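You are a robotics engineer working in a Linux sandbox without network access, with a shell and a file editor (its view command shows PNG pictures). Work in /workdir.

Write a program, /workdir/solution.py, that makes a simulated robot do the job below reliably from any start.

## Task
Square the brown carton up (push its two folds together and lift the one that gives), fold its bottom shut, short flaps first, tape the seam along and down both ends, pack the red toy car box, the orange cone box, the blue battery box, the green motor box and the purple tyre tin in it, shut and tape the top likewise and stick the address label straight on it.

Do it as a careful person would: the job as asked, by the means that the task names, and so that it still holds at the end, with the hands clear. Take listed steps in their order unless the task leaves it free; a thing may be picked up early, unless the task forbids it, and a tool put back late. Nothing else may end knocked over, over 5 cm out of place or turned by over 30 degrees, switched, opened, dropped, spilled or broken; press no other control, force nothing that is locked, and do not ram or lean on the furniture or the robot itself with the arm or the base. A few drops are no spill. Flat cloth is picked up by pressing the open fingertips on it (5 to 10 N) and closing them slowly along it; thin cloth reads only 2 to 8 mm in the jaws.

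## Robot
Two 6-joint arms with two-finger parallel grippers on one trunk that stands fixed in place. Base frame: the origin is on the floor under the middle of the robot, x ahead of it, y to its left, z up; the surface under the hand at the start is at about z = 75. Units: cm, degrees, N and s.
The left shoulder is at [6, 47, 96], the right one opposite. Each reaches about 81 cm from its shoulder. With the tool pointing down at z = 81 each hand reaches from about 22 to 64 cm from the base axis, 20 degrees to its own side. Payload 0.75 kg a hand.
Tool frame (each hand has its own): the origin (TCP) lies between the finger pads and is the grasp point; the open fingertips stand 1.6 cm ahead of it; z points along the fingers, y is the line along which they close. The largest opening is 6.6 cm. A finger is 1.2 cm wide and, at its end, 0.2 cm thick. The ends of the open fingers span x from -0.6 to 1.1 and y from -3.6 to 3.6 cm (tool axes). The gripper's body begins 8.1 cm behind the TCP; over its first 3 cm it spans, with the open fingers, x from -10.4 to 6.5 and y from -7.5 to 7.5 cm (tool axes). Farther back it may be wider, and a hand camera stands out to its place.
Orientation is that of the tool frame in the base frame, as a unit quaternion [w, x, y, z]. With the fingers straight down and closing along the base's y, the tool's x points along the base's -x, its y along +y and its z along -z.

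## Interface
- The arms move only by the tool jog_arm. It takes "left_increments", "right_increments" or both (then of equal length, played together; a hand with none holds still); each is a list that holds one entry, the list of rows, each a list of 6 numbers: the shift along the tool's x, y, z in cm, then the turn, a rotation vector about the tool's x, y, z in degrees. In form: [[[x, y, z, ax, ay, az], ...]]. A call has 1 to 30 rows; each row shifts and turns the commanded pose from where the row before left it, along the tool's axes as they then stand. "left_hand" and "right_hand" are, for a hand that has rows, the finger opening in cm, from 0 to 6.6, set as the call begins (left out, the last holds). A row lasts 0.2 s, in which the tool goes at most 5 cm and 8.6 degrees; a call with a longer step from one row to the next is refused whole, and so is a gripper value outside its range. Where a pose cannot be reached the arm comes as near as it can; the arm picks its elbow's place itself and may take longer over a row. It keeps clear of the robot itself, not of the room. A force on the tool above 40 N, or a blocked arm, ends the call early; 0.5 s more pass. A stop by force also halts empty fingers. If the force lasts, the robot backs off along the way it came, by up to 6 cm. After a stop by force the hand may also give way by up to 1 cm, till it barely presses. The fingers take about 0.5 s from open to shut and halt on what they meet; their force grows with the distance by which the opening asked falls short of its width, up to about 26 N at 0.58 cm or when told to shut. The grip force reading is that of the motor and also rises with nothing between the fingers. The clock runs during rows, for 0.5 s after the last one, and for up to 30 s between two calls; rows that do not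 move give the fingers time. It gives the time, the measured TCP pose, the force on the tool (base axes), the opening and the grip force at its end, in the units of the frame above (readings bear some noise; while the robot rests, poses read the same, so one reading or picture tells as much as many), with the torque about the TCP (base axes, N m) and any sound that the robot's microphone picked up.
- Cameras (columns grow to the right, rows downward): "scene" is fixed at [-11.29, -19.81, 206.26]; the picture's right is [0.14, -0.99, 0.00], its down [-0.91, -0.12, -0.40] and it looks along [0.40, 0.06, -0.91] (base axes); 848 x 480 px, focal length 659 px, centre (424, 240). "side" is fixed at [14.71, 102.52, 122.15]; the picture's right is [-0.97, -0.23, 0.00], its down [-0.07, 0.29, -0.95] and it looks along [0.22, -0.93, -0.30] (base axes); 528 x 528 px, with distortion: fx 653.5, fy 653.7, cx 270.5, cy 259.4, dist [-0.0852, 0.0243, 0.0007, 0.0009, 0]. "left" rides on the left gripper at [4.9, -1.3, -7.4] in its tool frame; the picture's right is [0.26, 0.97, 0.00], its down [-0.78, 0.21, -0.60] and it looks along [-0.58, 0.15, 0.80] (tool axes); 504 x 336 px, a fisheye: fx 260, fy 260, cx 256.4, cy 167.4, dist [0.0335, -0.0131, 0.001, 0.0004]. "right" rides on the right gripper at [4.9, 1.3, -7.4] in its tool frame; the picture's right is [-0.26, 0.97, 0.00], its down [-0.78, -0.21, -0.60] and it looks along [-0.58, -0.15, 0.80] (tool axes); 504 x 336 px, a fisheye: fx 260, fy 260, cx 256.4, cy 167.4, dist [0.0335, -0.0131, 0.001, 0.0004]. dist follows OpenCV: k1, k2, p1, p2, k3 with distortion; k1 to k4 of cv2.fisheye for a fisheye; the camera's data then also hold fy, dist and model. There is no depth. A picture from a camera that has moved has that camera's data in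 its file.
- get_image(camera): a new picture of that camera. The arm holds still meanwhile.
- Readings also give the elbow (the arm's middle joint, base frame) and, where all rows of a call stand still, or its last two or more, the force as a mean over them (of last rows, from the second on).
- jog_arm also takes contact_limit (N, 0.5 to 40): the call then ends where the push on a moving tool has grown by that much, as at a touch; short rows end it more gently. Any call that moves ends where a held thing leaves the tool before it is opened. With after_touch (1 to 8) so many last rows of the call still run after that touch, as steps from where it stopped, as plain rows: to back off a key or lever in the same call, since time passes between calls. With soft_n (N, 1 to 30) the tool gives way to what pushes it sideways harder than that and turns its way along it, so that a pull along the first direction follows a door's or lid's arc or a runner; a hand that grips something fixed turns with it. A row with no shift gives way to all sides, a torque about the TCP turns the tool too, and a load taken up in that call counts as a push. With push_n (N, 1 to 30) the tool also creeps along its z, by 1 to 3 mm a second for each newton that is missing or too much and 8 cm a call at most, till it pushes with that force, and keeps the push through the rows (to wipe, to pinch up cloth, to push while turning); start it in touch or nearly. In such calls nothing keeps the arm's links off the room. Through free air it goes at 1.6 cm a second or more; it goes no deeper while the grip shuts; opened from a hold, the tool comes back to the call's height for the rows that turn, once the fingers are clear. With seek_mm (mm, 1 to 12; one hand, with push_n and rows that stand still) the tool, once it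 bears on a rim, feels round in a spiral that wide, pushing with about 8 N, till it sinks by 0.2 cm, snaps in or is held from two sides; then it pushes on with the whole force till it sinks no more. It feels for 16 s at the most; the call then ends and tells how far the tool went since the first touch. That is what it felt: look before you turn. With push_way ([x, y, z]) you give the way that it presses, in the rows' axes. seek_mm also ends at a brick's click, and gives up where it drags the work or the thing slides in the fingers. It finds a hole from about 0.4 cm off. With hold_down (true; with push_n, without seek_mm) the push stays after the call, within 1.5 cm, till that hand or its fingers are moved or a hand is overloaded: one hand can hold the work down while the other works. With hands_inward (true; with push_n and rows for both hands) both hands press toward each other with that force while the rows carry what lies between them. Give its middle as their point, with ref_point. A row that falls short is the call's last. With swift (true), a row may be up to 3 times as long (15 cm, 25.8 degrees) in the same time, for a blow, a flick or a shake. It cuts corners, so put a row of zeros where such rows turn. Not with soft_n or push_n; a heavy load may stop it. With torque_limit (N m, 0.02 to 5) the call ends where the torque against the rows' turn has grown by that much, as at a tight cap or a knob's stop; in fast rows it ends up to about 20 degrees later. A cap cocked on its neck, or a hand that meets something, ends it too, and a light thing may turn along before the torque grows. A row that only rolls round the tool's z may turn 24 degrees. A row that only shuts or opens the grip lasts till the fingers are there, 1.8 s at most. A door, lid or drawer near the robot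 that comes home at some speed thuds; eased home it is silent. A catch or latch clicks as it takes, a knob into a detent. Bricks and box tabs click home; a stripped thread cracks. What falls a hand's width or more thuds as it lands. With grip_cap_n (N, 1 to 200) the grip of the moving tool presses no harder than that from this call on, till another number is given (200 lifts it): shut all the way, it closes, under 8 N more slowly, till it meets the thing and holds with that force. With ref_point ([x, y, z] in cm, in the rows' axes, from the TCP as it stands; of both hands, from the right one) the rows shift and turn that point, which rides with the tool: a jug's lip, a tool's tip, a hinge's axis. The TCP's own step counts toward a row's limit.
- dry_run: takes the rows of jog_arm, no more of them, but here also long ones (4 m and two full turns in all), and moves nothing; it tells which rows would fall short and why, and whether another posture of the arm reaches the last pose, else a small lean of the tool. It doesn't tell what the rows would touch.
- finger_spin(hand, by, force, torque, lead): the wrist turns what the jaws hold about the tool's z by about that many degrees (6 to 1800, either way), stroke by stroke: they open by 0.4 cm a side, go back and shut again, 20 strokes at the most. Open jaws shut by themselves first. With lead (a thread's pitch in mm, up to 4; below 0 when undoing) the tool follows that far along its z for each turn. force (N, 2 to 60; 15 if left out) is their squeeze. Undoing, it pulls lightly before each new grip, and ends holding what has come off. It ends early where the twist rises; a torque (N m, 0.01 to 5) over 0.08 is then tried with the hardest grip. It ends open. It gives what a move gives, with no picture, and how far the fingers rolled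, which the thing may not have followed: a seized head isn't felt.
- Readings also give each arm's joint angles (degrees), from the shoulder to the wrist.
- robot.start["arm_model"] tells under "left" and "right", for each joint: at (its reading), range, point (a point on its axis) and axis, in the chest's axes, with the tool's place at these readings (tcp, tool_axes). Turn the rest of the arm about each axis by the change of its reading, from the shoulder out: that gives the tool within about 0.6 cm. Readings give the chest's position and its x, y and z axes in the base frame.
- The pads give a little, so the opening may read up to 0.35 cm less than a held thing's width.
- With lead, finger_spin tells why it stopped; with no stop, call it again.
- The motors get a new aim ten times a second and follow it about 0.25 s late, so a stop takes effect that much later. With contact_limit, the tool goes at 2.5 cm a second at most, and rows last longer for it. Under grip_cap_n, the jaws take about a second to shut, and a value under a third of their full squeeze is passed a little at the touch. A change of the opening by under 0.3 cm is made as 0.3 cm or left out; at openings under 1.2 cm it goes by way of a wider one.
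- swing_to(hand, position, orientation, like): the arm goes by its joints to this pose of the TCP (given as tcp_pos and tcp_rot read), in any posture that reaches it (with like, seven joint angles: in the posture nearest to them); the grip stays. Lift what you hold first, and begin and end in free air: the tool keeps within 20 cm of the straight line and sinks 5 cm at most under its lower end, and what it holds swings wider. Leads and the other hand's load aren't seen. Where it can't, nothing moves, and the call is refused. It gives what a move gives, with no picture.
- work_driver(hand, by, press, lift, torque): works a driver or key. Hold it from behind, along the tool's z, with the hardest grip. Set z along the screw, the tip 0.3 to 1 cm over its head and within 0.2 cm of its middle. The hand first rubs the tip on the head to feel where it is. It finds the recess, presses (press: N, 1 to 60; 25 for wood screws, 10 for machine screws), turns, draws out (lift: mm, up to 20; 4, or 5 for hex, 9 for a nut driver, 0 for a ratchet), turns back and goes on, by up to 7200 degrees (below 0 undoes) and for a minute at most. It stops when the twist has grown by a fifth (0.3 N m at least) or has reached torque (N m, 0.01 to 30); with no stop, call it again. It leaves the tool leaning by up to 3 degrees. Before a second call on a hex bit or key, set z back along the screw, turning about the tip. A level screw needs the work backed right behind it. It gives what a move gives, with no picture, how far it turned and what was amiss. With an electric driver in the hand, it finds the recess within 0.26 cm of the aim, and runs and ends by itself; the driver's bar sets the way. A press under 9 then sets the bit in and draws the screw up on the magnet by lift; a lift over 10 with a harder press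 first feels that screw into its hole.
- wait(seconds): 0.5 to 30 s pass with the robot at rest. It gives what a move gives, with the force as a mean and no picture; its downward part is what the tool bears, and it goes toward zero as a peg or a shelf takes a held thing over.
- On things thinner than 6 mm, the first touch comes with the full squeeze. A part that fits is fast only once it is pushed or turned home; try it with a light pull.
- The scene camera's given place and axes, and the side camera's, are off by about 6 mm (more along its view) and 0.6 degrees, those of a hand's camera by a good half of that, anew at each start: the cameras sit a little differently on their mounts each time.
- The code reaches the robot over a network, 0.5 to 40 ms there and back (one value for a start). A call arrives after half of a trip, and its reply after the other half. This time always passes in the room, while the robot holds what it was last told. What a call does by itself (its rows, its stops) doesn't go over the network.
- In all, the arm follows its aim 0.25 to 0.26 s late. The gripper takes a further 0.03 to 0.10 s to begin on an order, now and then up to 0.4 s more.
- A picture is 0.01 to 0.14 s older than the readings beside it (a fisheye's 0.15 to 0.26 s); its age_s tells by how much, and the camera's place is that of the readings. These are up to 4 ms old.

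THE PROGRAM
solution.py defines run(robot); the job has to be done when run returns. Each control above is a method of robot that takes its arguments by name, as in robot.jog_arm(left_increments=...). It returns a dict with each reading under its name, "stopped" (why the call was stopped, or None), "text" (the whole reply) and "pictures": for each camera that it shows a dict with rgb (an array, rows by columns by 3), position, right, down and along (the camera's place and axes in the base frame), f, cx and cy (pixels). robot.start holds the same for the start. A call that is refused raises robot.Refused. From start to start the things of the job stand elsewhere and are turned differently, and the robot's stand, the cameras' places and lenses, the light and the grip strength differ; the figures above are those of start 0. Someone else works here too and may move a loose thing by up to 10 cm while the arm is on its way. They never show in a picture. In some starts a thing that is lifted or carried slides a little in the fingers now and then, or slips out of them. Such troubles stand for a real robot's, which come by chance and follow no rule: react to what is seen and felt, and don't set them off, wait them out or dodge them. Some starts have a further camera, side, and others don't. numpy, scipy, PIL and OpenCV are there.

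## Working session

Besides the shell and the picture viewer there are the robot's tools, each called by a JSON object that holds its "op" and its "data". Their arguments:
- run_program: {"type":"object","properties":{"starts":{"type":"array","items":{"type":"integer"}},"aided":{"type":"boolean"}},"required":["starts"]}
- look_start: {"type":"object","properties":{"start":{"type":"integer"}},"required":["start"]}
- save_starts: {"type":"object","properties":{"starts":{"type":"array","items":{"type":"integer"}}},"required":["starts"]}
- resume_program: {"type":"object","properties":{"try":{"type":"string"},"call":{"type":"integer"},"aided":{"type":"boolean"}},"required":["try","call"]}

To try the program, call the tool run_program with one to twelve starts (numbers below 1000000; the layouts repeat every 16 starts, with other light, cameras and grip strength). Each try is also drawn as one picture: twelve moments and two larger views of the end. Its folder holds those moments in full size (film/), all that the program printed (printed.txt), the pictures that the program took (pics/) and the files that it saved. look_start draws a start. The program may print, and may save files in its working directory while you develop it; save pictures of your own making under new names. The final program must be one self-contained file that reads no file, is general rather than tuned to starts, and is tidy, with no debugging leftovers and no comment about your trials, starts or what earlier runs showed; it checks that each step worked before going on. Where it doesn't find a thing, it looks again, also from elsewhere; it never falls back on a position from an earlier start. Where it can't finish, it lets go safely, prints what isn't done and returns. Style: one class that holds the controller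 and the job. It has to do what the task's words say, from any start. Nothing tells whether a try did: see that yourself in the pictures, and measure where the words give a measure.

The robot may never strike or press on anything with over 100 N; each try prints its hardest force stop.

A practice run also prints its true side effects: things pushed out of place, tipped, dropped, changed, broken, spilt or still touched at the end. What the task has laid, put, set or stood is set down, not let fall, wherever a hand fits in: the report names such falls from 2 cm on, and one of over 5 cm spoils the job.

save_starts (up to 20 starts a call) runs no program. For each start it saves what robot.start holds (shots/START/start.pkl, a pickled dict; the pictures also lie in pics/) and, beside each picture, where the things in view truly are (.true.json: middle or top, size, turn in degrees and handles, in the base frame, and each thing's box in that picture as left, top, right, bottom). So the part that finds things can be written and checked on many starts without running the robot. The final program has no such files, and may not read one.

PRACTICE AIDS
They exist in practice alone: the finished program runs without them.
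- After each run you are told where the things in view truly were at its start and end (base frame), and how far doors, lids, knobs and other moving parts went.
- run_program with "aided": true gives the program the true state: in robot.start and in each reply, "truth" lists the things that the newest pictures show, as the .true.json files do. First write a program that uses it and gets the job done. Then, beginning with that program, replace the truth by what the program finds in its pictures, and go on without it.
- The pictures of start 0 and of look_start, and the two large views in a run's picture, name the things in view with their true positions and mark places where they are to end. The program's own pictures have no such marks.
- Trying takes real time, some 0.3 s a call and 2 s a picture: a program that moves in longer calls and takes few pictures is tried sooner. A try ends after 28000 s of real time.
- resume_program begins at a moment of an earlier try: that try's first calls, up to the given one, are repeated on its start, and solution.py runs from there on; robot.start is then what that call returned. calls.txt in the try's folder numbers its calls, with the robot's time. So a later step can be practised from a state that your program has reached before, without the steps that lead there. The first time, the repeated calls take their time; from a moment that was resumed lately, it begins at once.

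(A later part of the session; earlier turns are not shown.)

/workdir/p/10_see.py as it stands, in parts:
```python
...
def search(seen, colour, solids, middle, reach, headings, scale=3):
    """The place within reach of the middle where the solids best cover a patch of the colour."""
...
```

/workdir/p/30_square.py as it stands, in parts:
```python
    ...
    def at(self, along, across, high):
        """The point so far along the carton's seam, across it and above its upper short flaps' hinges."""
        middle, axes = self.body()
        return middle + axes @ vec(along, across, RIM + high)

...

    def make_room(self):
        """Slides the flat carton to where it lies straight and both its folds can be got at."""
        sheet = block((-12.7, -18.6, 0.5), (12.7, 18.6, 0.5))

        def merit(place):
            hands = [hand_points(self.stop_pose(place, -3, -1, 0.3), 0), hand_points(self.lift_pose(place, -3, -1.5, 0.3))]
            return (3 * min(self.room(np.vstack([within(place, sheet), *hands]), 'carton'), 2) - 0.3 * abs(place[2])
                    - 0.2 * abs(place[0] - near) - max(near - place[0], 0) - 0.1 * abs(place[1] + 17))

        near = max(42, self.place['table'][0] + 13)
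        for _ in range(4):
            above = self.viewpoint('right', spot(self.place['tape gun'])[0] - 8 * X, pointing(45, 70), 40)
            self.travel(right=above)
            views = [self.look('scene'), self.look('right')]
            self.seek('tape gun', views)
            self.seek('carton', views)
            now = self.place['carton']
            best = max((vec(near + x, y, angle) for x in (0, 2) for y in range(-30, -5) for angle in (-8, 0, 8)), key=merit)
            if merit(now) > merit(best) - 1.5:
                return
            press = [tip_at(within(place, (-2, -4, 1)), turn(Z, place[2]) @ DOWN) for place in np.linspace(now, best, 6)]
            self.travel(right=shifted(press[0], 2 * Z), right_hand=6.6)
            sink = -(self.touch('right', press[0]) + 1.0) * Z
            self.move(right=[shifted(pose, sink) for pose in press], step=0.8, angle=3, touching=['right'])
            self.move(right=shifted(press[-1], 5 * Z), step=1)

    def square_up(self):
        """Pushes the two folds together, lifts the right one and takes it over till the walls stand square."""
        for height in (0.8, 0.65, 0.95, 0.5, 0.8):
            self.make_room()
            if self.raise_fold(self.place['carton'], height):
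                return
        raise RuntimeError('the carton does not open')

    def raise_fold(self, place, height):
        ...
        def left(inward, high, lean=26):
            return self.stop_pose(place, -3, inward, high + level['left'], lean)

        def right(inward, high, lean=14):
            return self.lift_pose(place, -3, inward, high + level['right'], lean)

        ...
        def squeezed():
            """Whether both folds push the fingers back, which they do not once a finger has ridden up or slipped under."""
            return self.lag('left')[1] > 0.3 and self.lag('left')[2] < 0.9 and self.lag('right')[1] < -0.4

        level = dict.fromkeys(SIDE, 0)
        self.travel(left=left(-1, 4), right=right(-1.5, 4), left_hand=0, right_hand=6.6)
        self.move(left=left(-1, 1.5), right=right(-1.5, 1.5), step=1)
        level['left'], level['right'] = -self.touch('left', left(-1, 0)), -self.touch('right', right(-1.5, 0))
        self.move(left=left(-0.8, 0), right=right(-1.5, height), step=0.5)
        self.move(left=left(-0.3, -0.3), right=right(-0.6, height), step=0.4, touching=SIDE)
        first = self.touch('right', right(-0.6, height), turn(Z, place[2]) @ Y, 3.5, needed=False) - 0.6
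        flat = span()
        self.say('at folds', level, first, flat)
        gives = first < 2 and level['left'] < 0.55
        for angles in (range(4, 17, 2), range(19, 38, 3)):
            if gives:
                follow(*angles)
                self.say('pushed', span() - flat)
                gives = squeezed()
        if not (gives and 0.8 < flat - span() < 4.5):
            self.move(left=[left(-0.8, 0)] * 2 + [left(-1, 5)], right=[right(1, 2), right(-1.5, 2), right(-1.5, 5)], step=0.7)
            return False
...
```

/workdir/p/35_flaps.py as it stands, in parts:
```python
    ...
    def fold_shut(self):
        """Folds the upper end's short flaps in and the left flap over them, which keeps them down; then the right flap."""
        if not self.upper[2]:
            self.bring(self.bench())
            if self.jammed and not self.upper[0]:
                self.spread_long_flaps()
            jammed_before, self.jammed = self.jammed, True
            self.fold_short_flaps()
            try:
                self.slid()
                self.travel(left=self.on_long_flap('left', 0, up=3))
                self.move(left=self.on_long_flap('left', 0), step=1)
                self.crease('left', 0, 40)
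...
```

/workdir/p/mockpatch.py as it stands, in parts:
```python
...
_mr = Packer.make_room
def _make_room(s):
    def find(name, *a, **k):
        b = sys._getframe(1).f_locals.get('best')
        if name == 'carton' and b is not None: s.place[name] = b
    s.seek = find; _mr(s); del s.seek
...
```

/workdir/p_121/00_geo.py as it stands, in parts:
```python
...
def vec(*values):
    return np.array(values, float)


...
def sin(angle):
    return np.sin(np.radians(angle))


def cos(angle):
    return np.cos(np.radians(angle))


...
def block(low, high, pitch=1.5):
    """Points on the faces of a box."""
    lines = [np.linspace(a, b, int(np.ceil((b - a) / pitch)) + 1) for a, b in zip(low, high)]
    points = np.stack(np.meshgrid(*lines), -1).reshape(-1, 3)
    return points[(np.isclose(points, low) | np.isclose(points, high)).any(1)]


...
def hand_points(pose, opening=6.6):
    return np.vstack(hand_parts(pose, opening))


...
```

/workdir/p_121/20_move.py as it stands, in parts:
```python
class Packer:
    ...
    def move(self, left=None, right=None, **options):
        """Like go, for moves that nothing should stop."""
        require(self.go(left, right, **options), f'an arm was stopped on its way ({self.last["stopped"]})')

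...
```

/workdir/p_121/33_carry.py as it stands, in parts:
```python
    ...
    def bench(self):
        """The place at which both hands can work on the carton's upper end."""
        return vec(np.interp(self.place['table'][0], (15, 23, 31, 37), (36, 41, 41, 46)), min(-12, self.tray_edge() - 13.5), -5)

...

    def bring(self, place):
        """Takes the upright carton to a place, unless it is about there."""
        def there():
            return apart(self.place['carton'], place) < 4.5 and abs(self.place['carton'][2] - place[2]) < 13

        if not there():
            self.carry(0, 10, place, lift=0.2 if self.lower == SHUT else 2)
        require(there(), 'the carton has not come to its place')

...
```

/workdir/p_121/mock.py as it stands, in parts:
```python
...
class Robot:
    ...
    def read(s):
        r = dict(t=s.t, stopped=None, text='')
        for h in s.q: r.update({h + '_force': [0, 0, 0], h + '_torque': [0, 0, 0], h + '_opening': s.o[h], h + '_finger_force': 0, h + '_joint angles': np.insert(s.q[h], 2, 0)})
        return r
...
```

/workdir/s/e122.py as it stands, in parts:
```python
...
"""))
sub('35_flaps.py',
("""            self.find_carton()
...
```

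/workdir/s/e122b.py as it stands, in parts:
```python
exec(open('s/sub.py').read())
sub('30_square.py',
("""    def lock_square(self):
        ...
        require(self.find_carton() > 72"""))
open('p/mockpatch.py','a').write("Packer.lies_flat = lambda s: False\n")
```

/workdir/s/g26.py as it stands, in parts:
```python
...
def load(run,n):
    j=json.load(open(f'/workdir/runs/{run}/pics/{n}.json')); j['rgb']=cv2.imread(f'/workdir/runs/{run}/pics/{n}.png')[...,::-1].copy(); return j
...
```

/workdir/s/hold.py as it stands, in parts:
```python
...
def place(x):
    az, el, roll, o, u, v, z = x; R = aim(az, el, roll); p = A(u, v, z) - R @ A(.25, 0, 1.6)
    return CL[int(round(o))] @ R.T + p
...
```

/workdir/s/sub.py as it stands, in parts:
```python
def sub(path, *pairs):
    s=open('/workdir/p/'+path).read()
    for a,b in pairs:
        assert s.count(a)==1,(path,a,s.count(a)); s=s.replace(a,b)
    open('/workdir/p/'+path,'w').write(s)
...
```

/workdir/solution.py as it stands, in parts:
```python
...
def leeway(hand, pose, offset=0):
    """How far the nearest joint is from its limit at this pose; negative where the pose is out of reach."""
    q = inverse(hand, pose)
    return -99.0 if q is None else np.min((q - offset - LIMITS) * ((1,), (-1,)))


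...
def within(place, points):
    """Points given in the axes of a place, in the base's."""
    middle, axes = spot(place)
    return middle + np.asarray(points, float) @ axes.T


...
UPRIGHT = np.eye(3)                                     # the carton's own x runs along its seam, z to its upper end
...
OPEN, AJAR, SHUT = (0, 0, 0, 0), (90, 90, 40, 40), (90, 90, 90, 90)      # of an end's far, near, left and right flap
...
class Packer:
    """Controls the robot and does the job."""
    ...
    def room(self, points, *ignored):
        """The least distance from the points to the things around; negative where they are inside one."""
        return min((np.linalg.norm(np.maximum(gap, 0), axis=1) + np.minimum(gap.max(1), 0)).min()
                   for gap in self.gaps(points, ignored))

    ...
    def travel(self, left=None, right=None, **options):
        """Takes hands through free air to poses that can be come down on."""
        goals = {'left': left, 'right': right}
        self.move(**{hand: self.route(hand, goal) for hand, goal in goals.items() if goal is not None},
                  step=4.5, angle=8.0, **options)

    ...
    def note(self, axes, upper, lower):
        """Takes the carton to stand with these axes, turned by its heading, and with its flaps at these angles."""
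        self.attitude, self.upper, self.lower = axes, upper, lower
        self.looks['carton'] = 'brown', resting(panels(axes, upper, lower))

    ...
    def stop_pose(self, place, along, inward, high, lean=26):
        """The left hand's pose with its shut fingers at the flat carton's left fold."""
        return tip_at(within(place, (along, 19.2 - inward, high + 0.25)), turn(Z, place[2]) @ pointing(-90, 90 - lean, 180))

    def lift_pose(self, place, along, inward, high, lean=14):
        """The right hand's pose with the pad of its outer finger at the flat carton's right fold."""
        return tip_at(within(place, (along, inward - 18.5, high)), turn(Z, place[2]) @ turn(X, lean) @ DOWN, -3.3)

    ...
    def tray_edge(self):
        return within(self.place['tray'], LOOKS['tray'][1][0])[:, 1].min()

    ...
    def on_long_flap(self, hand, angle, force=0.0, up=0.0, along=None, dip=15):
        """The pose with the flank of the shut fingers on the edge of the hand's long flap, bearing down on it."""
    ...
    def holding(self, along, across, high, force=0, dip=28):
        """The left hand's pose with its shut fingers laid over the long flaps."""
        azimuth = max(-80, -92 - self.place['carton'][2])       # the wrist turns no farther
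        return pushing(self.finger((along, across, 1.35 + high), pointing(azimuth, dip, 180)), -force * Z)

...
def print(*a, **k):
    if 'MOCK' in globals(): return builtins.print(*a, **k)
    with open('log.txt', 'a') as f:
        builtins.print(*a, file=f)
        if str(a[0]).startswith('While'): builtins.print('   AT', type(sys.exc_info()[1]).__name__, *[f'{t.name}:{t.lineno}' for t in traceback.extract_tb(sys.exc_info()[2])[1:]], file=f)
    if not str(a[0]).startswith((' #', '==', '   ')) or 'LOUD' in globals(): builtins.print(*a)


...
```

{"op": "run_program", "data": {"starts": [322,164,169], "aided": true}}

```text
start 322: the program ran to its end; ended at 310 s after 174 calls; force stops 0; side effects: none; picture: runs/122_start322/film.png
truly, at the start (base frame, cm): brown carton middle [37.9, -3.6, 75.2], turned -80.0 degrees; red toy car box middle [27.7, 29.3, 77.2], turned -90.0 degrees; brown carton inside top [33.5, -4.4, 82.8], turned -80.0 degrees; orange cone box middle [35.1, 29.7, 77.0], turned -90.0 degrees; blue battery box middle [42.0, 26.5, 77.2], turned -90.0 degrees; green motor box middle [36.1, 18.5, 76.9], turned -90.0 degrees; purple tyre tin middle [28.1, 18.1, 77.2], turned -90.0 degrees; address label middle [53.8, 16.8, 82.5], turned -90.0 degrees; brown carton left wall middle [37.3, -0.2, 75.8], turned to 2.0 degrees (shut 90.0, open 0.0); brown carton left bottom flap middle [29.0, -1.6, 75.8], turned to 0.0 degrees (shut 90.0, open 0.0); brown carton front bottom flap middle [29.2, -5.1, 75.2], turned to 0.0 degrees (shut 90.0, open 0.0); brown carton back wall middle [40.5, -18.4, 76.1], turned to 178.0 degrees (shut 90.0, open 0.0); brown carton back bottom flap middle [31.7, -19.9, 76.1], turned to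 0.0 degrees (shut 90.0, open 0.0); brown carton left top flap middle [45.7, 1.3, 75.8], turned to 0.0 degrees (shut 90.0, open 0.0); brown carton front top flap middle [46.7, -2.1, 75.2], turned to 0.0 degrees (shut 90.0, open 0.0); brown carton right wall middle [41.1, -21.9, 75.4], turned to 2.0 degrees (shut 90.0, open 0.0)
truly, at the end (base frame, cm): red toy car box middle [29.6, 27.7, 77.2], turned -88.0 degrees; brown carton inside top [39.1, -0.1, 83.1], turned -93.0 degrees; orange cone box middle [37.0, 28.4, 77.0], turned -88.0 degrees; blue battery box middle [44.0, 25.5, 77.2], turned -88.0 degrees; green motor box middle [38.2, 18.1, 76.9], turned -90.0 degrees; purple tyre tin middle [30.4, 16.6, 77.2], turned -88.0 degrees; address label middle [53.8, 16.8, 82.5], turned -90.0 degrees; red tape gun middle [41.7, -38.4, 77.9], turned 8.0 degrees; grey order tray middle [36.6, 23.2, 75.6], turned -88.0 degrees; brown carton right wall middle [42.9, -12.3, 82.9], turned to 83.3 degrees (shut 90.0, open 0.0); brown carton right bottom flap middle [34.4, -11.9, 83.0], turned to 0.0 degrees (shut 90.0, open 0.0); brown carton left wall middle [44.0, 10.0, 83.0], turned to 83.3 degrees (shut 90.0, open 0.0); brown carton right top flap middle [51.4, -12.7, 82.8], turned to 0.0 degrees (shut 90.0, open 0.0); brown carton left bottom flap middle [36.3, 7.9, 82.8], turned to 40.5 degrees (shut 90.0, open 0.0); brown carton left top flap middle [52.5, 9.5, 82.9], turned to 1.4 degrees (shut 90.0, open 0.0); label feeder middle [56.4, 16.8, 78.7], turned -90.0 degrees
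truly, parts that move: brown carton left wall turns from 90 (shut) to 0 (open) degrees: 2 at the start, 2 to 90.8 on the way, 83.3 at the end; brown carton left bottom flap turns from 90 (shut) to 0 (open) degrees: 0 at the start, 0 to 83.2 on the way, 40.5 at the end; brown carton front bottom flap turns from 90 (shut) to 0 (open) degrees: 0 at the start, 0 to 0.1 on the way, 0.1 at the end; brown carton back wall turns from 90 (shut) to 0 (open) degrees: 178 at the start, 89.2 to 178 on the way, 96.7 at the end; brown carton back bottom flap turns from 90 (shut) to 0 (open) degrees: 0 at the start, 0 to 1.1 on the way, 1.1 at the end; brown carton left top flap turns from 90 (shut) to 0 (open) degrees: 0 at the start, 0 to 4.9 on the way, 1.4 at the end; brown carton front top flap turns from 90 (shut) to 0 (open) degrees: 0 at the start, 0 to 0 on the way, 0 at the end; brown carton right wall turns from 90 (shut) to 0 (open) degrees: 2 at the start, 2 to 90.8 on the way, 83.3 at the end
ALL DONE

start 164: the program ran to its end; ended at 169 s after 86 calls; force stops 0; side effects: none; picture: runs/122_start164/film.png
truly, at the start (base frame, cm): brown carton middle [38.5, -1.5, 75.2], turned -79.0 degrees; red toy car box middle [41.1, 32.6, 77.2], turned -179.0 degrees; brown carton inside top [34.1, -2.3, 82.8], turned -79.0 degrees; orange cone box middle [41.6, 25.2, 77.0], turned -179.0 degrees; blue battery box middle [38.5, 18.2, 77.2], turned -179.0 degrees; green motor box middle [30.4, 24.0, 76.9], turned -179.0 degrees; purple tyre tin middle [29.9, 32.0, 77.2], turned -179.0 degrees; address label middle [62.0, 12.8, 82.5], turned -97.0 degrees; brown carton left wall middle [37.8, 2.0, 75.8], turned to 2.0 degrees (shut 90.0,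 open 0.0); brown carton left bottom flap middle [29.5, 0.4, 75.8], turned to 0.0 degrees (shut 90.0, open 0.0); brown carton front bottom flap middle [29.8, -3.2, 75.2], turned to 0.0 degrees (shut 90.0, open 0.0); brown carton left top flap middle [46.1, 3.6, 75.8], turned to 0.0 degrees (shut 90.0, open 0.0); brown carton front top flap middle [47.2, 0.2, 75.2], turned to 0.0 degrees (shut 90.0, open 0.0); brown carton back wall middle [41.3, -16.2, 76.1], turned to 178.0 degrees (shut 90.0, open 0.0); brown carton back bottom flap middle [32.6, -17.9, 76.1], turned to 0.0 degrees (shut 90.0, open 0.0); brown carton back top flap middle [50.0, -14.5, 76.1], turned to 0.0 degrees (shut 90.0, open 0.0)
truly, at the end (base frame, cm): brown carton middle [42.5, -5.2, 75.2], turned -88.0 degrees; red toy car box middle [41.1, 32.6, 77.2], turned -179.0 degrees; brown carton inside top [38.1, -5.3, 83.0], turned -88.0 degrees; orange cone box middle [41.6, 25.2, 77.0], turned -179.0 degrees; blue battery box middle [38.5, 18.2, 77.2], turned -179.0 degrees; green motor box middle [30.4, 24.0, 76.9], turned -179.0 degrees; purple tyre tin middle [29.9, 32.0, 77.2], turned -179.0 degrees; address label middle [62.0, 12.8, 82.5], turned -97.0 degrees; grey order tray middle [36.4, 25.7, 75.6], turned -179.0 degrees; red tape gun middle [47.7, -43.2, 77.9], turned 24.0 degrees; brown carton right wall middle [42.9, -17.0, 82.9], turned to 85.2 degrees (shut 90.0, open 0.0); brown carton left wall middle [42.3, 5.4, 82.9], turned to 85.2 degrees (shut 90.0, open 0.0); brown carton right bottom flap middle [34.4, -17.2, 83.0], turned to 0.0 degrees (shut 90.0, open 0.0); brown carton left top flap middle [50.7, 5.7, 82.9], turned to 0.0 degrees (shut 90.0, open 0.0); brown carton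 right top flap middle [51.4, -16.7, 82.8], turned to -0.0 degrees (shut 90.0, open 0.0); brown carton left bottom flap middle [35.0, 2.4, 82.8], turned to 46.3 degrees (shut 90.0, open 0.0)
truly, parts that move: brown carton left wall turns from 90 (shut) to 0 (open) degrees: 2 at the start, 2 to 92.4 on the way, 85.2 at the end; brown carton left bottom flap turns from 90 (shut) to 0 (open) degrees: 0 at the start, 0 to 94.5 on the way, 46.3 at the end; brown carton front bottom flap turns from 90 (shut) to 0 (open) degrees: 0 at the start, 0 to 0.1 on the way, 0.1 at the end; brown carton left top flap turns from 90 (shut) to 0 (open) degrees: 0 at the start, 0 to 0 on the way, 0 at the end; brown carton front top flap turns from 90 (shut) to 0 (open) degrees: 0 at the start, 0 to 0 on the way, 0 at the end; brown carton back wall turns from 90 (shut) to 0 (open) degrees: 178 at the start, 87.6 to 178 on the way, 94.8 at the end; brown carton back bottom flap turns from 90 (shut) to 0 (open) degrees: 0 at the start, -2 to 0 on the way, -1.2 at the end; brown carton back top flap turns from 90 (shut) to 0 (open) degrees: 0 at the start, 0 to 0 on the way, 0 at the end
ALL DONE

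start 169: the program ran to its end; ended at 172 s after 87 calls; force stops 0; side effects: none; picture: runs/122_start169/film.png
truly, at the start (base frame, cm): brown carton middle [50.8, -7.2, 75.2], turned -90.0 degrees; red toy car box middle [52.7, 12.8, 77.2], turned 88.0 degrees; brown carton inside top [46.3, -7.2, 82.8], turned -90.0 degrees; orange cone box middle [45.3, 12.6, 77.0], turned 88.0 degrees; blue battery box middle [38.5, 16.1, 77.2], turned 88.0 degrees; green motor box middle [44.7, 23.8, 76.9], turned 88.0 degrees; purple tyre tin middle [52.7, 24.0, 77.2], turned 88.0 degrees; address label middle [63.9, 12.5, 82.5], turned -90.0 degrees; grey order tray middle [46.1, 17.8, 75.6], turned 88.0 degrees; brown carton left bottom flap middle [42.3, -3.7, 75.8], turned to 0.0 degrees (shut 90.0, open 0.0); brown carton front bottom flap middle [41.9, -7.2, 75.2], turned to 0.0 degrees (shut 90.0, open 0.0); brown carton back bottom flap middle [41.9, -22.2, 76.1], turned to 0.0 degrees (shut 90.0, open 0.0); brown carton left wall middle [50.8, -3.7, 75.8], turned to 2.0 degrees (shut 90.0, open 0.0); label feeder middle [66.5, 12.5, 78.7], turned -90.0 degrees; brown carton back wall middle [50.8, -22.2, 76.1], turned to 178.0 degrees (shut 90.0, open 0.0); remote control middle [66.2, 39.0, 76.3], turned -86.0 degrees
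truly, at the end (base frame, cm): brown carton middle [42.8, -7.5, 75.2], turned -89.0 degrees; red toy car box middle [52.7, 12.8, 77.2], turned 88.0 degrees; brown carton inside top [38.4, -7.6, 82.9], turned -89.0 degrees; orange cone box middle [45.3, 12.6, 77.0], turned 88.0 degrees; blue battery box middle [38.5, 16.1, 77.2], turned 88.0 degrees; green motor box middle [44.7, 23.8, 76.9], turned 88.0 degrees; purple tyre tin middle [52.7, 24.0, 77.2], turned 88.0 degrees; address label middle [63.9, 12.5, 82.5], turned -90.0 degrees; grey order tray middle [46.1, 17.8, 75.6], turned 88.0 degrees; brown carton right wall middle [43.1, -19.2, 82.9], turned to 85.7 degrees (shut 90.0, open 0.0); brown carton right bottom flap middle [34.6, -19.4, 82.9], turned to 0.0 degrees (shut 90.0, open 0.0); brown carton left wall middle [42.7, 3.2, 82.9], turned to 85.7 degrees (shut 90.0, open 0.0); red tape gun middle [51.5, -43.7, 77.9], turned -15.0 degrees; brown carton left top flap middle [51.2, 3.3, 82.9], turned to 0.0 degrees (shut 90.0, open 0.0); brown carton right top flap middle [51.6, -19.1, 82.8], turned to -0.0 degrees (shut 90.0, open 0.0); brown carton left bottom flap middle [35.6, 0.2, 82.8], turned to 49.0 degrees (shut 90.0, open 0.0)
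truly, parts that move: brown carton left bottom flap turns from 90 (shut) to 0 (open) degrees: 0 at the start, 0 to 99.9 on the way, 49 at the end; brown carton front bottom flap turns from 90 (shut) to 0 (open) degrees: 0 at the start, 0 to 0.1 on the way, 0.1 at the end; brown carton back bottom flap turns from 90 (shut) to 0 (open) degrees: 0 at the start, -3.8 to 0 on the way, -1.1 at the end; brown carton left wall turns from 90 (shut) to 0 (open) degrees: 2 at the start, 2 to 91.5 on the way, 85.7 at the end; brown carton back wall turns from 90 (shut) to 0 (open) degrees: 178 at the start, 88.6 to 178 on the way, 94.3 at the end; brown carton left top flap turns from 90 (shut) to 0 (open) degrees: 0 at the start, 0 to 0 on the way, 0 at the end; brown carton front top flap turns from 90 (shut) to 0 (open) degrees: 0 at the start, 0 to 0 on the way, 0 at the end; reverse button slides from 0 (shut) to 2 (open) mm: -0 at the start, -0 to -0 on the way, -0 at the end
ALL DONE
```

```bash
cd /workdir; for d in runs/122_*; do echo "## $d"; cut -c1-190 $d/log.txt; done
```

```text
## runs/122_start164
== 0 finding the things #40 t=82
 #44 found tape gun [ 50.3 -40.9  23.1] 0.1 
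 #44 found carton [39.7 -8.8 11.5] 0.1 C[38.5, -1.5, 75.2] -79.0 t0 rw=2
 #52 found tape gun [ 50.3 -40.9  23. ] 0.0 
 #52 found carton [ 42.3 -13.7   0. ] 5.5 C[42.4, -6.2, 75.2] -90.0 t0 rw=2
 #62 at folds {'left': 0.17, 'right': -0.05} 0.53 37.49 l[0.2 0.  0.3] r[ 0.5 -0.7  0.2]  
 #63 pushed -0.25 l[0.5 0.9 0.3] r[ 0.8 -2.2 -0.3]  
 #64 pushed -1.75 l[0.6 0.8 0.3] r[ 1.  -1.6  0.5]  
 #66 arc l[ 0.   0.5 -0.6] r[ 0.8 -0.2  1.3]  
 #68 held l[-0.2 -0.  -0.5] r[ 0.   0.3 -0.2]  
 #71 flap l[-0.4 -0.2  0.1] r[ 0.2  0.3 -0.1]  
 #86 found carton [42.3 -5.7  1.2] 0.1 C[42.5, -5.2, 75.2] -88.0 t1 lb=46 lw=85 rw=85
 #86 square [42.4 -5.9  1.3 85.9] 1945.7786 0.9863591 l[ 0.2 -0.   0.4] r[-0.  -0.   0.2]  
== 1 squaring the carton up #86 t=169
ALL DONE
## runs/122_start169
== 0 finding the things #40 t=83
 #44 found tape gun [ 55.7 -42.9 -14.9] 0.3 
 #44 found carton [ 51.1 -13.8   0.2] 0.2 C[50.8, -7.2, 75.2] -90.0 t0 rw=2
 #52 found tape gun [ 55.6 -42.9 -14.8] 0.0 
 #52 found carton [ 42.8 -16.1  -0.4] 8.6 C[42.7, -9.4, 75.2] -91.0 t0 rw=2
 #63 at folds {'left': 0.07, 'right': 0.07} 0.95 37.21 l[0.2 0.1 0.2] r[ 0.7 -0.7  0.2]  
 #64 pushed -0.31 l[0.7 1.  0.3] r[ 0.8 -2.1 -0.1]  
 #65 pushed -1.68 l[0.6 0.9 0.3] r[ 1.  -1.6  0.5]  
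 #67 arc l[ 0.2  0.7 -0.7] r[ 0.8 -0.3  1.4]  
 #69 held l[-0.2  0.1 -0.3] r[-0.   0.3 -0.2]  
 #72 flap l[-0.1 -0.1  0. ] r[ 0.2  0.2 -0.2]  
 #87 found carton [43.  -7.8  1.3] 0.3 C[42.8, -7.5, 75.2] -89.0 t0 lb=49 lw=86 rw=86
 #87 square [43.  -7.4  2.5 86. ] 1780.074 0.9635429 l[ 0.3 -0.1  0.4] r[-0.1  0.  -0. ]  
== 1 squaring the carton up #87 t=172
ALL DONE
## runs/122_start322
== 0 finding the things #40 t=84
 #44 found tape gun [ 45.2 -37.2   5.7] 0.2 
 #44 found carton [ 39.3 -11.3   9.6] 0.2 C[37.9, -3.6, 75.2] -80.0 t0 rw=2
 #52 found tape gun [ 45.2 -37.2   5.8] 0.0 
 #52 found carton [42.4 -8.6 -0.1] 4.1 C[42.2, -0.8, 75.2] -90.0 t0 rw=2
 #64 at folds {'left': 1.13, 'right': 0.03} 1.4 36.64 l[0.1 0.  0.2] r[ 0.5 -0.6  0.2]  
 #69 found tape gun [ 45.2 -37.2   5.7] 0.0 
 #69 found carton [42.  -7.1 -2.3] 1.5 C[42.1, 0.5, 75.2] -92.0 t0 lw=2
 #77 found tape gun [ 45.2 -37.2   6.1] 0.1 
 #77 found carton [42.2 -8.7 -0.8] 1.6 C[42.1, -1.0, 75.2] -91.0 t0 lw=2
 #87 at folds {'left': 0.91, 'right': -0.01} 0.64 37.29 l[ 0.1 -0.1  0.3] r[ 0.6 -0.6  0.3]  
 #92 found tape gun [ 45.2 -37.2   6. ] 0.0 
 #92 found carton [42.3 -7.8 -0.8] 1.0 C[42.2, -0.1, 75.2] -91.0 t0 lw=2
 #100 found tape gun [ 45.1 -37.2   5.8] 0.1 
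 #100 found carton [42.2 -9.  -0.5] 1.2 C[42.1, -1.2, 75.2] -90.0 t0 lw=2
 #114 at folds {'left': 0.75, 'right': 0.04} 2.9 35.16 l[ 0.2 -0.   0.3] r[0.5 0.  0.5]  
 #119 found tape gun [ 45.2 -37.2   5.9] 0.1 
 #119 found carton [42.2 -8.8 -0.5] 0.2 C[42.1, -1.2, 75.2] -90.0 t0 lw=2
 #128 at folds {'left': 0.69, 'right': 0.0} 0.25 37.85 l[0.1 0.1 0.1] r[ 0.6 -0.6  0.2]  
 #133 found tape gun [ 45.1 -37.2   5.9] 0.1 
 #133 found carton [42.6 -7.9  0.5] 1.0 C[42.4, -0.2, 75.2] -89.0 t0 lw=2
 #141 found tape gun [ 45.2 -37.2   6. ] 0.1 
 #141 found carton [42.4 -8.8 -0.2] 0.9 C[42.1, -1.0, 75.2] -90.0 t0 lw=2
 #150 at folds {'left': 0.5, 'right': 0.03} 0.28 37.77 l[0.2 0.  0.4] r[ 0.6 -0.5  0.2]  
 #151 pushed -0.32 l[0.3 0.9 0.3] r[ 1.2 -2.1 -0.3]  
 #152 pushed -1.83 l[0.4 0.8 0.4] r[ 1.3 -1.6  0.4]  
 #154 arc l[-0.3  0.2 -0.3] r[ 1.  -0.3  1.3]  
 #156 held l[-0.2  0.1 -0.2] r[ 0.   0.3 -0.2]  
 #159 flap l[-0.1 -0.  -0. ] r[ 0.5 -0.1 -0.2]  
 #174 found carton [43.5 -1.9 -3.1] 1.5 lb=40 lt=1 lw=83 rw=83
 #174 square [43.6 -1.5 -3.5 83.1] 1842.3335 0.98304075 l[0.2 0.  0.2] r[-0.   0.   0.1]  
== 1 squaring the carton up #174 t=310
ALL DONE
```

```bash
cd /workdir; cat > s/g32.py <<'EOF'
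import pickle
g={'MOCK':1}; exec(open('/workdir/solution.py').read(),g); globals().update({k:v for k,v in g.items() if not k.startswith('__') and k!='print'})
d=Packer.__new__(Packer); d.__dict__.update(pickle.load(open('/workdir/runs/122_start322/state_40.pkl','rb')))
print({k:np.round(v,1) for k,v in d.place.items()}, d.tray_edge())
sheet = block((-12.7, -18.6, 0.5), (12.7, 18.6, 0.5))
for x in (42,44):
  for a in (-8,0,8):
    for y in (-8,-9,-10,-11,-12):
        p=vec(x,y,a); L=hand_points(d.stop_pose(p,-3,-1,0.3),0); R=hand_points(d.lift_pose(p,-3,-1.5,0.3))
        print(x,a,y, *[round(d.room(P,'carton'),1) for P in (within(p,sheet),L,R)], end=' | ')
    print()
P=pickle.load(open('/workdir/s/places.pkl','rb'))
for i in range(16):
    d.place=dict(P[i],platform=np.zeros(3)); near = max(42, d.place['table'][0] + 13)
    def parts(p): return [round(d.room(Q,'carton'),1) for Q in (within(p,sheet),hand_points(d.stop_pose(p,-3,-1,0.3),0),hand_points(d.lift_pose(p,-3,-1.5,0.3)))]
    def merit(p,k=0): 
        s,l,r=parts(p); return 3*min(s,l-k,r,2)-0.3*abs(p[2])-0.2*abs(p[0]-near)-max(near-p[0],0)-0.1*abs(p[1]+17)
    C=[vec(near+x,y,a) for x in (0,2) for y in range(-24,-5) for a in (-8,0,8)]
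    b=max(C,key=merit); print(i,b,parts(b))
EOF
timeout 100 python s/g32.py; grep -n "def hand_points" -A14 p/00_geo.py; grep -n "def hand_parts" -A14 p/00_geo.py; grep -o "grey order tray middle [^;]*" runs/121_start322/*.txt | head
```

```text
{'platform': array([0., 0., 0.]), 'table': array([19.2,  0. ,  0. ]), 'carton': array([ 39.3, -11.5,   9.7]), 'purple tin': array([ 28.5,  18. , -58.5]), 'label': array([54.1, 16.3, -0.5]), 'tape gun': array([ 45. , -37.3,   6.2]), 'red box': array([28.5, 29.3, 88.5]), 'orange box': array([36.3, 29.7, 88.6]), 'blue box': array([42.5, 26.2, 88.8]), 'green box': array([36.5, 18.3, 87.6]), 'tray': array([34.8, 24.3, -0.4])} 12.231583649361921
42 -8 -8 0.2 -0.9 2.0 | 42 -8 -9 1.2 -0.2 1.8 | 42 -8 -10 2.1 -0.2 1.2 | 42 -8 -11 1.1 -0.2 1.0 | 42 -8 -12 0.2 -0.2 1.1 | 
42 0 -8 -0.3 -0.7 0.2 | 42 0 -9 0.7 -0.2 -0.0 | 42 0 -10 1.7 0.6 -0.1 | 42 0 -11 2.0 1.1 -0.9 | 42 0 -12 1.0 1.8 -0.9 | 
42 8 -8 -1.3 -0.2 -0.0 | 42 8 -9 -0.8 0.2 -0.4 | 42 8 -10 0.2 0.7 -0.9 | 42 8 -11 1.2 1.5 -1.7 | 42 8 -12 1.4 2.2 -2.1 | 
44 -8 -8 0.1 -0.9 1.2 | 44 -8 -9 1.1 -0.2 0.6 | 44 -8 -10 2.1 -0.2 -0.0 | 44 -8 -11 1.4 -0.2 -0.0 | 44 -8 -12 0.6 -0.2 -0.3 | 
44 0 -8 -0.3 -0.7 -0.0 | 44 0 -9 0.7 -0.2 -0.4 | 44 0 -10 1.7 -0.1 -0.9 | 44 0 -11 2.1 -0.1 -1.5 | 44 0 -12 1.1 -0.1 -1.7 | 
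44 8 -8 -1.8 -0.2 -0.0 | 44 8 -9 -0.8 0.2 -0.7 | 44 8 -10 0.2 0.7 -1.0 | 44 8 -11 1.2 1.5 -1.8 | 44 8 -12 1.1 2.1 -2.3 | 
0 [ 42. -24.   0.] [np.float64(2.1), np.float64(-0.2), np.float64(0.2)]
1 [ 42. -13.   0.] [np.float64(2.5), np.float64(2.6), np.float64(2.8)]
2 [ 42. -10.   0.] [np.float64(1.8), np.float64(0.5), np.float64(-0.1)]
3 [ 42. -16.   0.] [np.float64(0.6), np.float64(1.3), np.float64(2.4)]
4 [ 42. -14.   0.] [np.float64(2.0), np.float64(2.8), np.float64(2.6)]
5 [ 42. -21.   0.] [np.float64(1.1), np.float64(1.1), np.float64(3.2)]
6 [ 42. -16.   0.] [np.float64(4.2), np.float64(1.3), np.float64(1.3)]
7 [ 42. -14.   0.] [np.float64(2.4), np.float64(2.4), np.float64(2.6)]
8 [ 42. -10.   0.] [np.float64(3.5), np.float64(0.6), np.float64(0.9)]
9 [ 44. -16.   0.] [np.float64(2.5), np.float64(0.6), np.float64(0.4)]
10 [ 42. -18.   0.] [np.float64(3.8), np.float64(2.3), np.float64(7.0)]
11 [42. -9.  0.] [np.float64(2.8), np.float64(0.5), np.float64(0.8)]
12 [ 47. -17.   0.] [np.float64(3.4), np.float64(2.0), np.float64(2.9)]
13 [ 42. -17.   0.] [np.float64(4.4), np.float64(2.3), np.float64(5.3)]
14 [ 42. -16.   0.] [np.float64(2.2), np.float64(1.3), np.float64(2.1)]
15 [ 44. -24.   0.] [np.float64(1.8), np.float64(1.1), np.float64(3.9)]
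120:def hand_points(pose, opening=6.6):
121-    return np.vstack(hand_parts(pose, opening))
122-
123-
124-def shoulder(hand):
125-    return vec(6, 47 * SIDE[hand], 96)
126-
127-
128-def links(hand, q):
129-    """The tool's pose at these joint angles, and each joint's point and axis."""
130-    sign, base = -SIDE[hand], shoulder(hand)
131-    out = vec(cos(sign * q[0]), sin(sign * q[0]), 0)
132-    across = vec(-out[1], out[0], 0)
133-    elbow = base + 30.59 * (out * sin(q[1] + 11.2) + Z * cos(q[1] + 11.2))
134-    fore = out * sin(q[1] + q[2]) + Z * cos(q[1] + q[2])
113:def hand_parts(pose, opening):
114-    """Points on each of the fingers, the gripper's rail, its camera, its motor and the wrist."""
115-    fingers = [[(0.25 + x * (0.85 + 0.3 * back), y * (opening / 2 + outer * (0.2 + 0.42 * back)), 1.6 - back)
116-                for back in range(9) for x in (-1, 0, 1) for outer in (0, 1)] for y in (-1, 1)]
117-    return [part @ pose[1].T + pose[0] for part in fingers + BODY]
118-
119-
120-def hand_points(pose, opening=6.6):
121-    return np.vstack(hand_parts(pose, opening))
122-
123-
124-def shoulder(hand):
125-    return vec(6, 47 * SIDE[hand], 96)
126-
127-
```

```bash
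cd /workdir; cat > s/e122c.py <<'EOF'
exec(open('s/sub.py').read())
sub('30_square.py',
("""    def make_room(self):
        \"\"\"Slides the flat carton to where it lies straight and both its folds can be got at.\"\"\"
""","""    def make_room(self, spare):
        \"\"\"Slides the flat carton to where it lies straight and both its folds can be got at, the left with so much to spare.\"\"\"
"""),
("hand_points(self.stop_pose(place, -3, -1, 0.3), 0), hand_points(self.lift_pose(place, -3, -1.5, 0.3))]",
 "hand_points(self.stop_pose(place, -3, -1 - spare, 0.3), 0), hand_points(self.lift_pose(place, -3, -1.5, 0.3))]"),
("""        for height in (0.8, 0.65, 0.95, 0.5, 0.8):
            self.make_room()
""","""        for height, spare in ((0.8, 0), (0.65, 1.2), (0.95, 2), (0.5, 1.2), (0.8, 2.5)):
            self.make_room(spare)
"""),
("""        self.move(left=left(-0.8, 0), right=right(-1.5, height), step=0.5)
""","""        if level['left'] > 0.6:       # it has come down on the carton or on the tray
            self.move(left=left(-1, 4), right=right(-1.5, 4), step=1)
            return False
        self.move(left=left(-0.8, 0), right=right(-1.5, height), step=0.5)
"""),
("gives = first < 2 and level['left'] < 0.55","gives = first < 2"))
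sub('mockpatch.py',("def _make_room(s):","def _make_room(s, spare):"),("_mr(s);","_mr(s, spare);"))
EOF
python s/e122c.py; p/b
python - <<'EOF'
import glob,re,pickle,numpy as np
for f in sorted(glob.glob('/workdir/runs/1[12]*/log.txt')):
    L=open(f).read().split('\n'); st=sorted(glob.glob(f[:-7]+'state_*.pkl'))
    if not st: continue
    try: pl=pickle.load(open(st[0],'rb'))['place']
    except Exception: continue
    c,s=np.cos(np.radians(pl['tray'][2])),np.sin(np.radians(pl['tray'][2])); edge=pl['tray'][1]-11.5*abs(s)-12*abs(c)
    b=np.array([np.interp(pl['table'][0],(15,23,31,37),(36,41,41,46)),min(-12,edge-13.5),-5]); out=[]
    for i,l in enumerate(L):
        if ' left 85' in l:
            m=next((re.search(r'square \[([^\]]*)\]',x) for x in L[i:i+6] if ' square ' in x),None)
            if m: v=np.array(m[1].split(),float); out.append(f"{np.linalg.norm(v[:2]-b[:2]):.1f}/{v[2]-b[2]:.0f}")
    if out: print(f.split('/')[-2][:12],*out,end=' | ')
EOF
cat > s/g33.py <<'EOF'
exec(open('/workdir/s/g32.py').read().split("print({k")[0])
sheet = block((-12.7, -18.6, 0.5), (12.7, 18.6, 0.5)); near=42
for spare in (0,1.2,2,2.5):
    def merit(place):
        hands = [hand_points(d.stop_pose(place, -3, -1 - spare, 0.3), 0), hand_points(d.lift_pose(place, -3, -1.5, 0.3))]
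        return (3 * min(d.room(np.vstack([within(place, sheet), *hands]), 'carton'), 2) - 0.3 * abs(place[2]) - 0.2 * abs(place[0] - near) - max(near - place[0], 0) - 0.1 * abs(place[1] + 17))
    best = max((vec(near + x, y, angle) for x in (0, 2) for y in range(-20, -5) for angle in (-8, 0, 8)), key=merit)
    print(spare,best,round(merit(best),1),round(merit(vec(42.4,-8.6,0)),1),[round(merit(vec(42,y,0)),1) for y in range(-13,-7)])
EOF
echo; python s/g33.py
```

```text
111_start0 0.2/-6 | 111_start1 0.9/-8 0.7/-6 | 111_start12 1.0/-11 | 111_start2 0.9/-8 0.9/-3 | 111_start4 3.6/-2 0.6/-8 | 111_start6 0.2/-7 | 113_start9 0.1/-4 | 116_start10 1.2/-6 0.6/-1 | 116_start11 0.6/-5 7.2/-19 | 116_start13 0.3/-5 | 116_start14 0.4/-5 2.4/-19 | 116_start3 0.8/-6 1.8/-11 | 116_start5 0.3/-4 | 116_start7 0.5/-5 2.8/-18 | 116_start8 0.8/-7 1.8/-3 | 117_start7 1.2/-4 | 118_start160 0.2/-5 0.8/-4 | 118_start161 1.1/-2 0.3/-3 | 118_start162 2.2/-3 4.0/-3 0.7/-5 | 118_start164 0.4/-5 0.4/-3 | 118_start165 0.3/-6 1.7/-6 | 118_start166 0.5/-6 1.0/-9 | 118_start168 0.5/-5 0.7/-4 | 118_start169 0.6/-9 1.7/-9 | 118_start171 0.8/-8 0.8/-4 | 118_start172 2.4/-5 4.2/-6 | 118_start173 0.4/-4 0.6/-5 | 118_start175 1.6/-6 | 119_start176 0.4/-6 1.0/-4 | 119_start177 0.7/-6 1.0/-6 | 119_start178 0.7/-9 1.0/-5 | 119_start179 1.3/-6 | 119_start181 0.9/-7 1.3/-8 | 119_start183 0.6/-8 0.8/-7 | 119_start186 2.0/-7 1.1/-7 | 119_start187 2.0/-8 0.6/-9 | 119_start188 3.0/-10 3.2/-5 1.7/-12 | 119_start190 0.9/-5 | 119_start191 0.9/-6 0.7/-5 | 119_start204 4.2/-3 | 120_start162 0.7/-2 | 120_start165 0.3/-8 | 120_start169 0.9/-7 | 120_start172 0.6/-8 | 120_start176 0.6/-8 | 120_start179 0.5/-5 | 120_start181 0.4/-4 | 120_start186 0.9/-7 | 120_start187 0.5/-7 | 120_start188 1.2/-7 | 120_start190 0.6/-6 | 120_start204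 0.8/-5 | 
0 [ 42. -10.   0.] -1.1 -1.4 [np.float64(-3.6), np.float64(-3.2), np.float64(-3.3), np.float64(-1.1), np.float64(-1.3), np.float64(-2.9)]
1.2 [ 42. -10.   0.] -1.2 -3.7 [np.float64(-3.6), np.float64(-3.2), np.float64(-3.3), np.float64(-1.2), np.float64(-3.4), np.float64(-3.7)]
2 [ 42. -10.   0.] -2.7 -3.7 [np.float64(-3.6), np.float64(-3.2), np.float64(-3.3), np.float64(-2.7), np.float64(-3.6), np.float64(-3.7)]
2.5 [ 42. -12.   0.] -3.2 -3.7 [np.float64(-3.6), np.float64(-3.2), np.float64(-3.3), np.float64(-3.5), np.float64(-3.6), np.float64(-3.7)]
```

```bash
cd /workdir; cat > s/e122d.py <<'EOF'
exec(open('s/sub.py').read())
sub('33_carry.py',
("def bring(self, place):","def bring(self, place, slack=1.0):"),
("place) < 4.5 and abs(self.place['carton'][2] - place[2]) < 13","place) < 4.5 * slack and abs(self.place['carton'][2] - place[2]) < 13 * slack"))
sub('35_flaps.py',
("""        self.bring(self.bench())
        self.travel(right=self.on_long_flap""","""        self.bring(self.bench(), 1.4)
        self.travel(right=self.on_long_flap"""))
EOF
python s/e122d.py; p/b; cp solution.py /tmp/dev.py
cat >> solution.py <<'EOF'
AIMS = AIMS[4:]
EOF
N=14 timeout 150 python p/mock.py 12 13
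```

```text
park           lim=((26.5,r,4,12),13) arms=((12.2,12),12) room=((20.1,l,12,tabl),13) speed=((-5.3,r,12),13)
1  the carton up lim=((15.0,l,5,998),12) arms=((8.1,995),12) room=((0.0,r,911,top),12) speed=((-10.0,l,1755),12)
2 standing it up lim=((28.3,r,4,1039),12) arms=((20.8,1039),13) room=((1.1,r,1035,plat),13) speed=((-11.3,r,1039),12)
3 ts bottom shut lim=((19.5,l,4,1137),13) arms=((0.7,1205),12) room=((9.3,l,1174,plat),13) speed=((-10.9,l,1169),12)
4 ing its bottom lim=((5.6,r,5,1476),12) arms=((1.5,1415),13) room=((-3.7,r,1288,tabl),13) speed=((-13.8,r,1440),12)
5 urning it over lim=((14.3,r,5,1036),13) arms=((14.6,1080),12) room=((1.7,l,1088,purp),12) speed=((-9.8,r,1043),13)
6 ng the red box lim=((13.0,r,4,1640),13) arms=((19.4,1580),13) room=((0.4,r,1640,top),12) speed=((-11.0,r,1638),13)
7 the orange box lim=((17.5,l,1,1627),12) arms=((20.6,1580),13) room=((0.4,l,1627,top),12) speed=((-10.7,r,1580),12)
8 g the blue box lim=((14.9,l,1,1627),12) arms=((20.3,1580),13) room=((0.0,l,1587,tabl),12) speed=((-10.9,r,1638),13)
9  the green box lim=((10.4,r,4,1641),12) arms=((20.0,1580),13) room=((2.0,l,1597,top),12) speed=((-10.7,r,1580),13)
10 the purple tin lim=((16.2,r,1,1588),13) arms=((21.1,1638),13) room=((1.7,l,1597,top),12) speed=((-11.3,r,1580),13)
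11 g its top shut lim=((20.1,l,4,1137),13) arms=((0.7,1188),12) room=((3.8,l,1174,plat),13) speed=((-11.8,l,1169),12)
12 taping its top lim=((13.8,l,1,1407),12) arms=((1.2,1415),12) room=((-3.7,r,1288,tabl),13) speed=((-14.5,r,1452),12)
13 g the label on lim=((18.9,l,1,1673),12) arms=((1.4,1706),12) room=((1.5,l,1675,labe),12) speed=((-9.8,l,1671),13)
time 1115
```

```bash
cd /workdir; sed -n 1288p solution.py; cp /tmp/dev.py solution.py; cat > s/g34.py <<'EOF'
import pickle
g={'MOCK':1}; exec(open('/workdir/solution.py').read(),g); globals().update({k:v for k,v in g.items() if not k.startswith('__') and k!='print'})
d=Packer.__new__(Packer); d.__dict__.update(pickle.load(open('/workdir/runs/122_start322/state_40.pkl','rb')))
d.note(UPRIGHT,SHUT,OPEN)
for x in (41,46,49):
  for yaw in (-5,-15,-23,-30):
    d.place['carton']=vec(x,-12,yaw)
    print(x,yaw,[round(leeway('left',p)) for p in (d.holding(1,0,3,dip=33),d.holding(0,5,0,dip=33),d.holding(1,6,9,dip=33),d.holding(-3,-2.4,0),d.on_long_flap('left',85,along=-3))])
EOF
python s/g34.py; python p/final.py; wc -l solution.py; awk 'length>135' solution.py | wc -l; grep -n "say(\|keep(\|truth\|pickle\|open(" solution.py; rm -rf p_123; cp -r p p_123; cp solution.py final_123.py; diff final_121.py solution.py
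```

```text
        self.move(right=shifted(self.on_gun(place, SWING), 5 * Z), step=1)
41 -5 [29, 31, 40, 24, 22]
41 -15 [25, 31, 35, 28, 27]
41 -23 [25, 30, 33, 29, 24]
41 -30 [25, 29, 31, 30, 20]
46 -5 [20, 29, 32, 23, 24]
46 -15 [13, 23, 24, 21, 20]
46 -23 [12, 21, 20, 22, 15]
46 -30 [12, 20, 16, 23, 7]
49 -5 [10, 23, 25, 18, 19]
49 -15 [-99, 16, -99, 15, 13]
49 -23 [-99, 14, -99, 17, 4]
49 -30 [-99, 11, -99, 18, -99]
once: ['__init__'] []
unknown: set()
undefined: set()
1771 lines, longest 140 False False
1771 solution.py
5
394c394,395
< STOWING = 58                                            # the dip at which the hand's body fits between the long flaps
---
> STOWING = {name: 61 if across > 0 else 58               # the dip at which the hand's body fits between the long flaps
>            for name, (_, across) in SLOTS.items()}
425c426,427
< ASIDES = (0.4, 1.0, -0.4, 1.6) * 2                      # how far to the left of the seam the gun is aimed, pass by pass
---
> AIMS = ((0.4, 0), (1.0, 0.7), (-0.4, 0.7), (1.6, 0),    # how far to the left of the seam the gun is aimed, pass by pass,
>         (0.4, 1.2), (1.0, 0), (-0.4, 0), (1.6, 0.7))    # and how much lower on the near wall
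714c716,717
<         shows = share > (0.35 if name in GOODS else 0.5)
---
>         shaded = name in GOODS and self.lower == SHUT and self.over_carton(place)
>         shows = share > (0.12 if shaded else 0.35 if name in GOODS else 0.5)
882,883c885,886
<     def make_room(self):
<         """Slides the flat carton to where it lies straight and both its folds can be got at."""
---
>     def make_room(self, spare):
>         """Slides the flat carton to where it lies straight and both its folds can be got at, the left with so much to spare."""
887c890
<             hands = [hand_points(self.stop_pose(place, -3, -1, 0.3), 0), hand_points(self.lift_pose(place, -3, -1.5, 0.3))]
---
>             hands = [hand_points(self.stop_pose(place, -3, -1 - spare, 0.3), 0), hand_points(self.lift_pose(place, -3, -1.5, 0.3))]
910,911c913,914
<         for height in (0.8, 0.65, 0.95, 0.5, 0.8):
<             self.make_room()
---
>         for height, spare in ((0.8, 0), (0.65, 1.2), (0.95, 2), (0.5, 1.2), (0.8, 2.5)):
>             self.make_room(spare)
934a938,941
>         def squeezed():
>             """Whether both folds push the fingers back, which they do not once a finger has ridden up or slipped under."""
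>             return self.lag('left')[1] > 0.3 and self.lag('left')[2] < 0.9 and self.lag('right')[1] < -0.4
> 
938a946,948
>         if level['left'] > 0.6:       # it has come down on the carton or on the tray
>             self.move(left=left(-1, 4), right=right(-1.5, 4), step=1)
>             return False
943,946c953,958
<         if first < 2:
<             follow(*range(4, 17, 2))
<             follow(*range(19, 38, 3))
<         if first >= 2 or not 0.8 < flat - span() < 4.5 or self.lag('right') @ Y > -0.4:
---
>         gives = first < 2
>         for angles in (range(4, 17, 2), range(19, 38, 3)):
>             if gives:
>                 follow(*angles)
>                 gives = squeezed()
>         if not (gives and 0.8 < flat - span() < 4.5):
957a970,977
>     def lies_flat(self):
>         """Whether the carton that should now stand open looks more like a flat one; if so, it is taken to be flat."""
>         views = self.stand_back()
>         flat, opened = [match(views, looks, self.place['carton'], 18, 30) for looks in (LOOKS['carton'], self.looks['carton'])]
>         if flat[1] > opened[1]:
>             self.place['carton'], self.looks['carton'], self.attitude = flat[0], LOOKS['carton'], None
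>         return self.attitude is None
> 
1017c1037
<     def bring(self, place):
---
>     def bring(self, place, slack=1.0):
1020c1040
<             return apart(self.place['carton'], place) < 4.5 and abs(self.place['carton'][2] - place[2]) < 13
---
>             return apart(self.place['carton'], place) < 4.5 * slack and abs(self.place['carton'][2] - place[2]) < 13 * slack
1171a1192
>         self.bring(self.bench(), 1.4)
1189c1210,1211
<         return pushing(self.finger((along, across, 1.35 + high), pointing(-80, dip, 180)), -force * Z)
---
>         azimuth = max(-80, -92 - self.place['carton'][2])       # the wrist turns no farther
>         return pushing(self.finger((along, across, 1.35 + high), pointing(azimuth, dip, 180)), -force * Z)
1402c1424
<     def tape_near_wall(self, aside):
---
>     def tape_near_wall(self, aside, lower):
1408c1430
<             return self.rolling(-WALL - out, high, 75, across, 13)
---
>             return self.rolling(-WALL - out, high, 75, across, 13 + 3 * lower)
1420c1442
<         sag = stroke(-0.1, -4.5)
---
>         sag = stroke(-0.1 - lower, -4.5 - lower)
1425,1426c1447,1448
<     def tape(self, faces, aside):
<         """Tapes these faces while the left hand holds the carton, aiming so far to the left of the seam."""
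---
>     def tape(self, faces, aside, lower):
>         """Tapes these faces while the left hand holds the carton, with this aim."""
1443c1465
<             self.tape_near_wall(aside)
---
>             self.tape_near_wall(aside, lower)
1478,1479c1500,1501
<             require(self.passes < len(ASIDES), 'some of the tape is missing')
<             self.tape(faces, ASIDES[self.passes])
---
>             require(self.passes < len(AIMS), 'some of the tape is missing')
>             self.tape(faces, *AIMS[self.passes])
1556c1578,1579
<                 worst = min(worst, max(self.ease('right', name, place + (0, 0, turned), STOWING) for turned in (0, 180)))
---
>                 worst = min(worst, max(self.ease('right', name, place + (0, 0, turned), STOWING[name])
>                                        for turned in (0, 180)))
1571c1594
<         self.pick(name, ['right'], [STOWING])
---
>         _, dip = self.pick(name, ['right'], [STOWING[name]])
1575c1598
<         self.travel(right=self.on_thing(name, slot, STOWING, 20.5, tilt=tilt))
---
>         self.travel(right=self.on_thing(name, slot, dip, 20.5, tilt=tilt))
1577c1600
<         self.put('right', name, slot, STOWING, 5, 20.5, tilt)
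---
>         self.put('right', name, slot, dip, 5, 20.5, tilt)
1590,1591c1613,1614
<             if self.grasps(name, self.place[name], ['right'], [STOWING])[0][0] < 3:
<                 hand, dip = self.pick(name, SIDE, (STOWING, 75, 90))
---
>             if self.grasps(name, self.place[name], ['right'], [STOWING[name]])[0][0] < 3:
>                 hand, dip = self.pick(name, SIDE, (STOWING[name], 75, 90))
1683a1707
>         require(not self.lies_flat(), 'the carton still lies flat')
```

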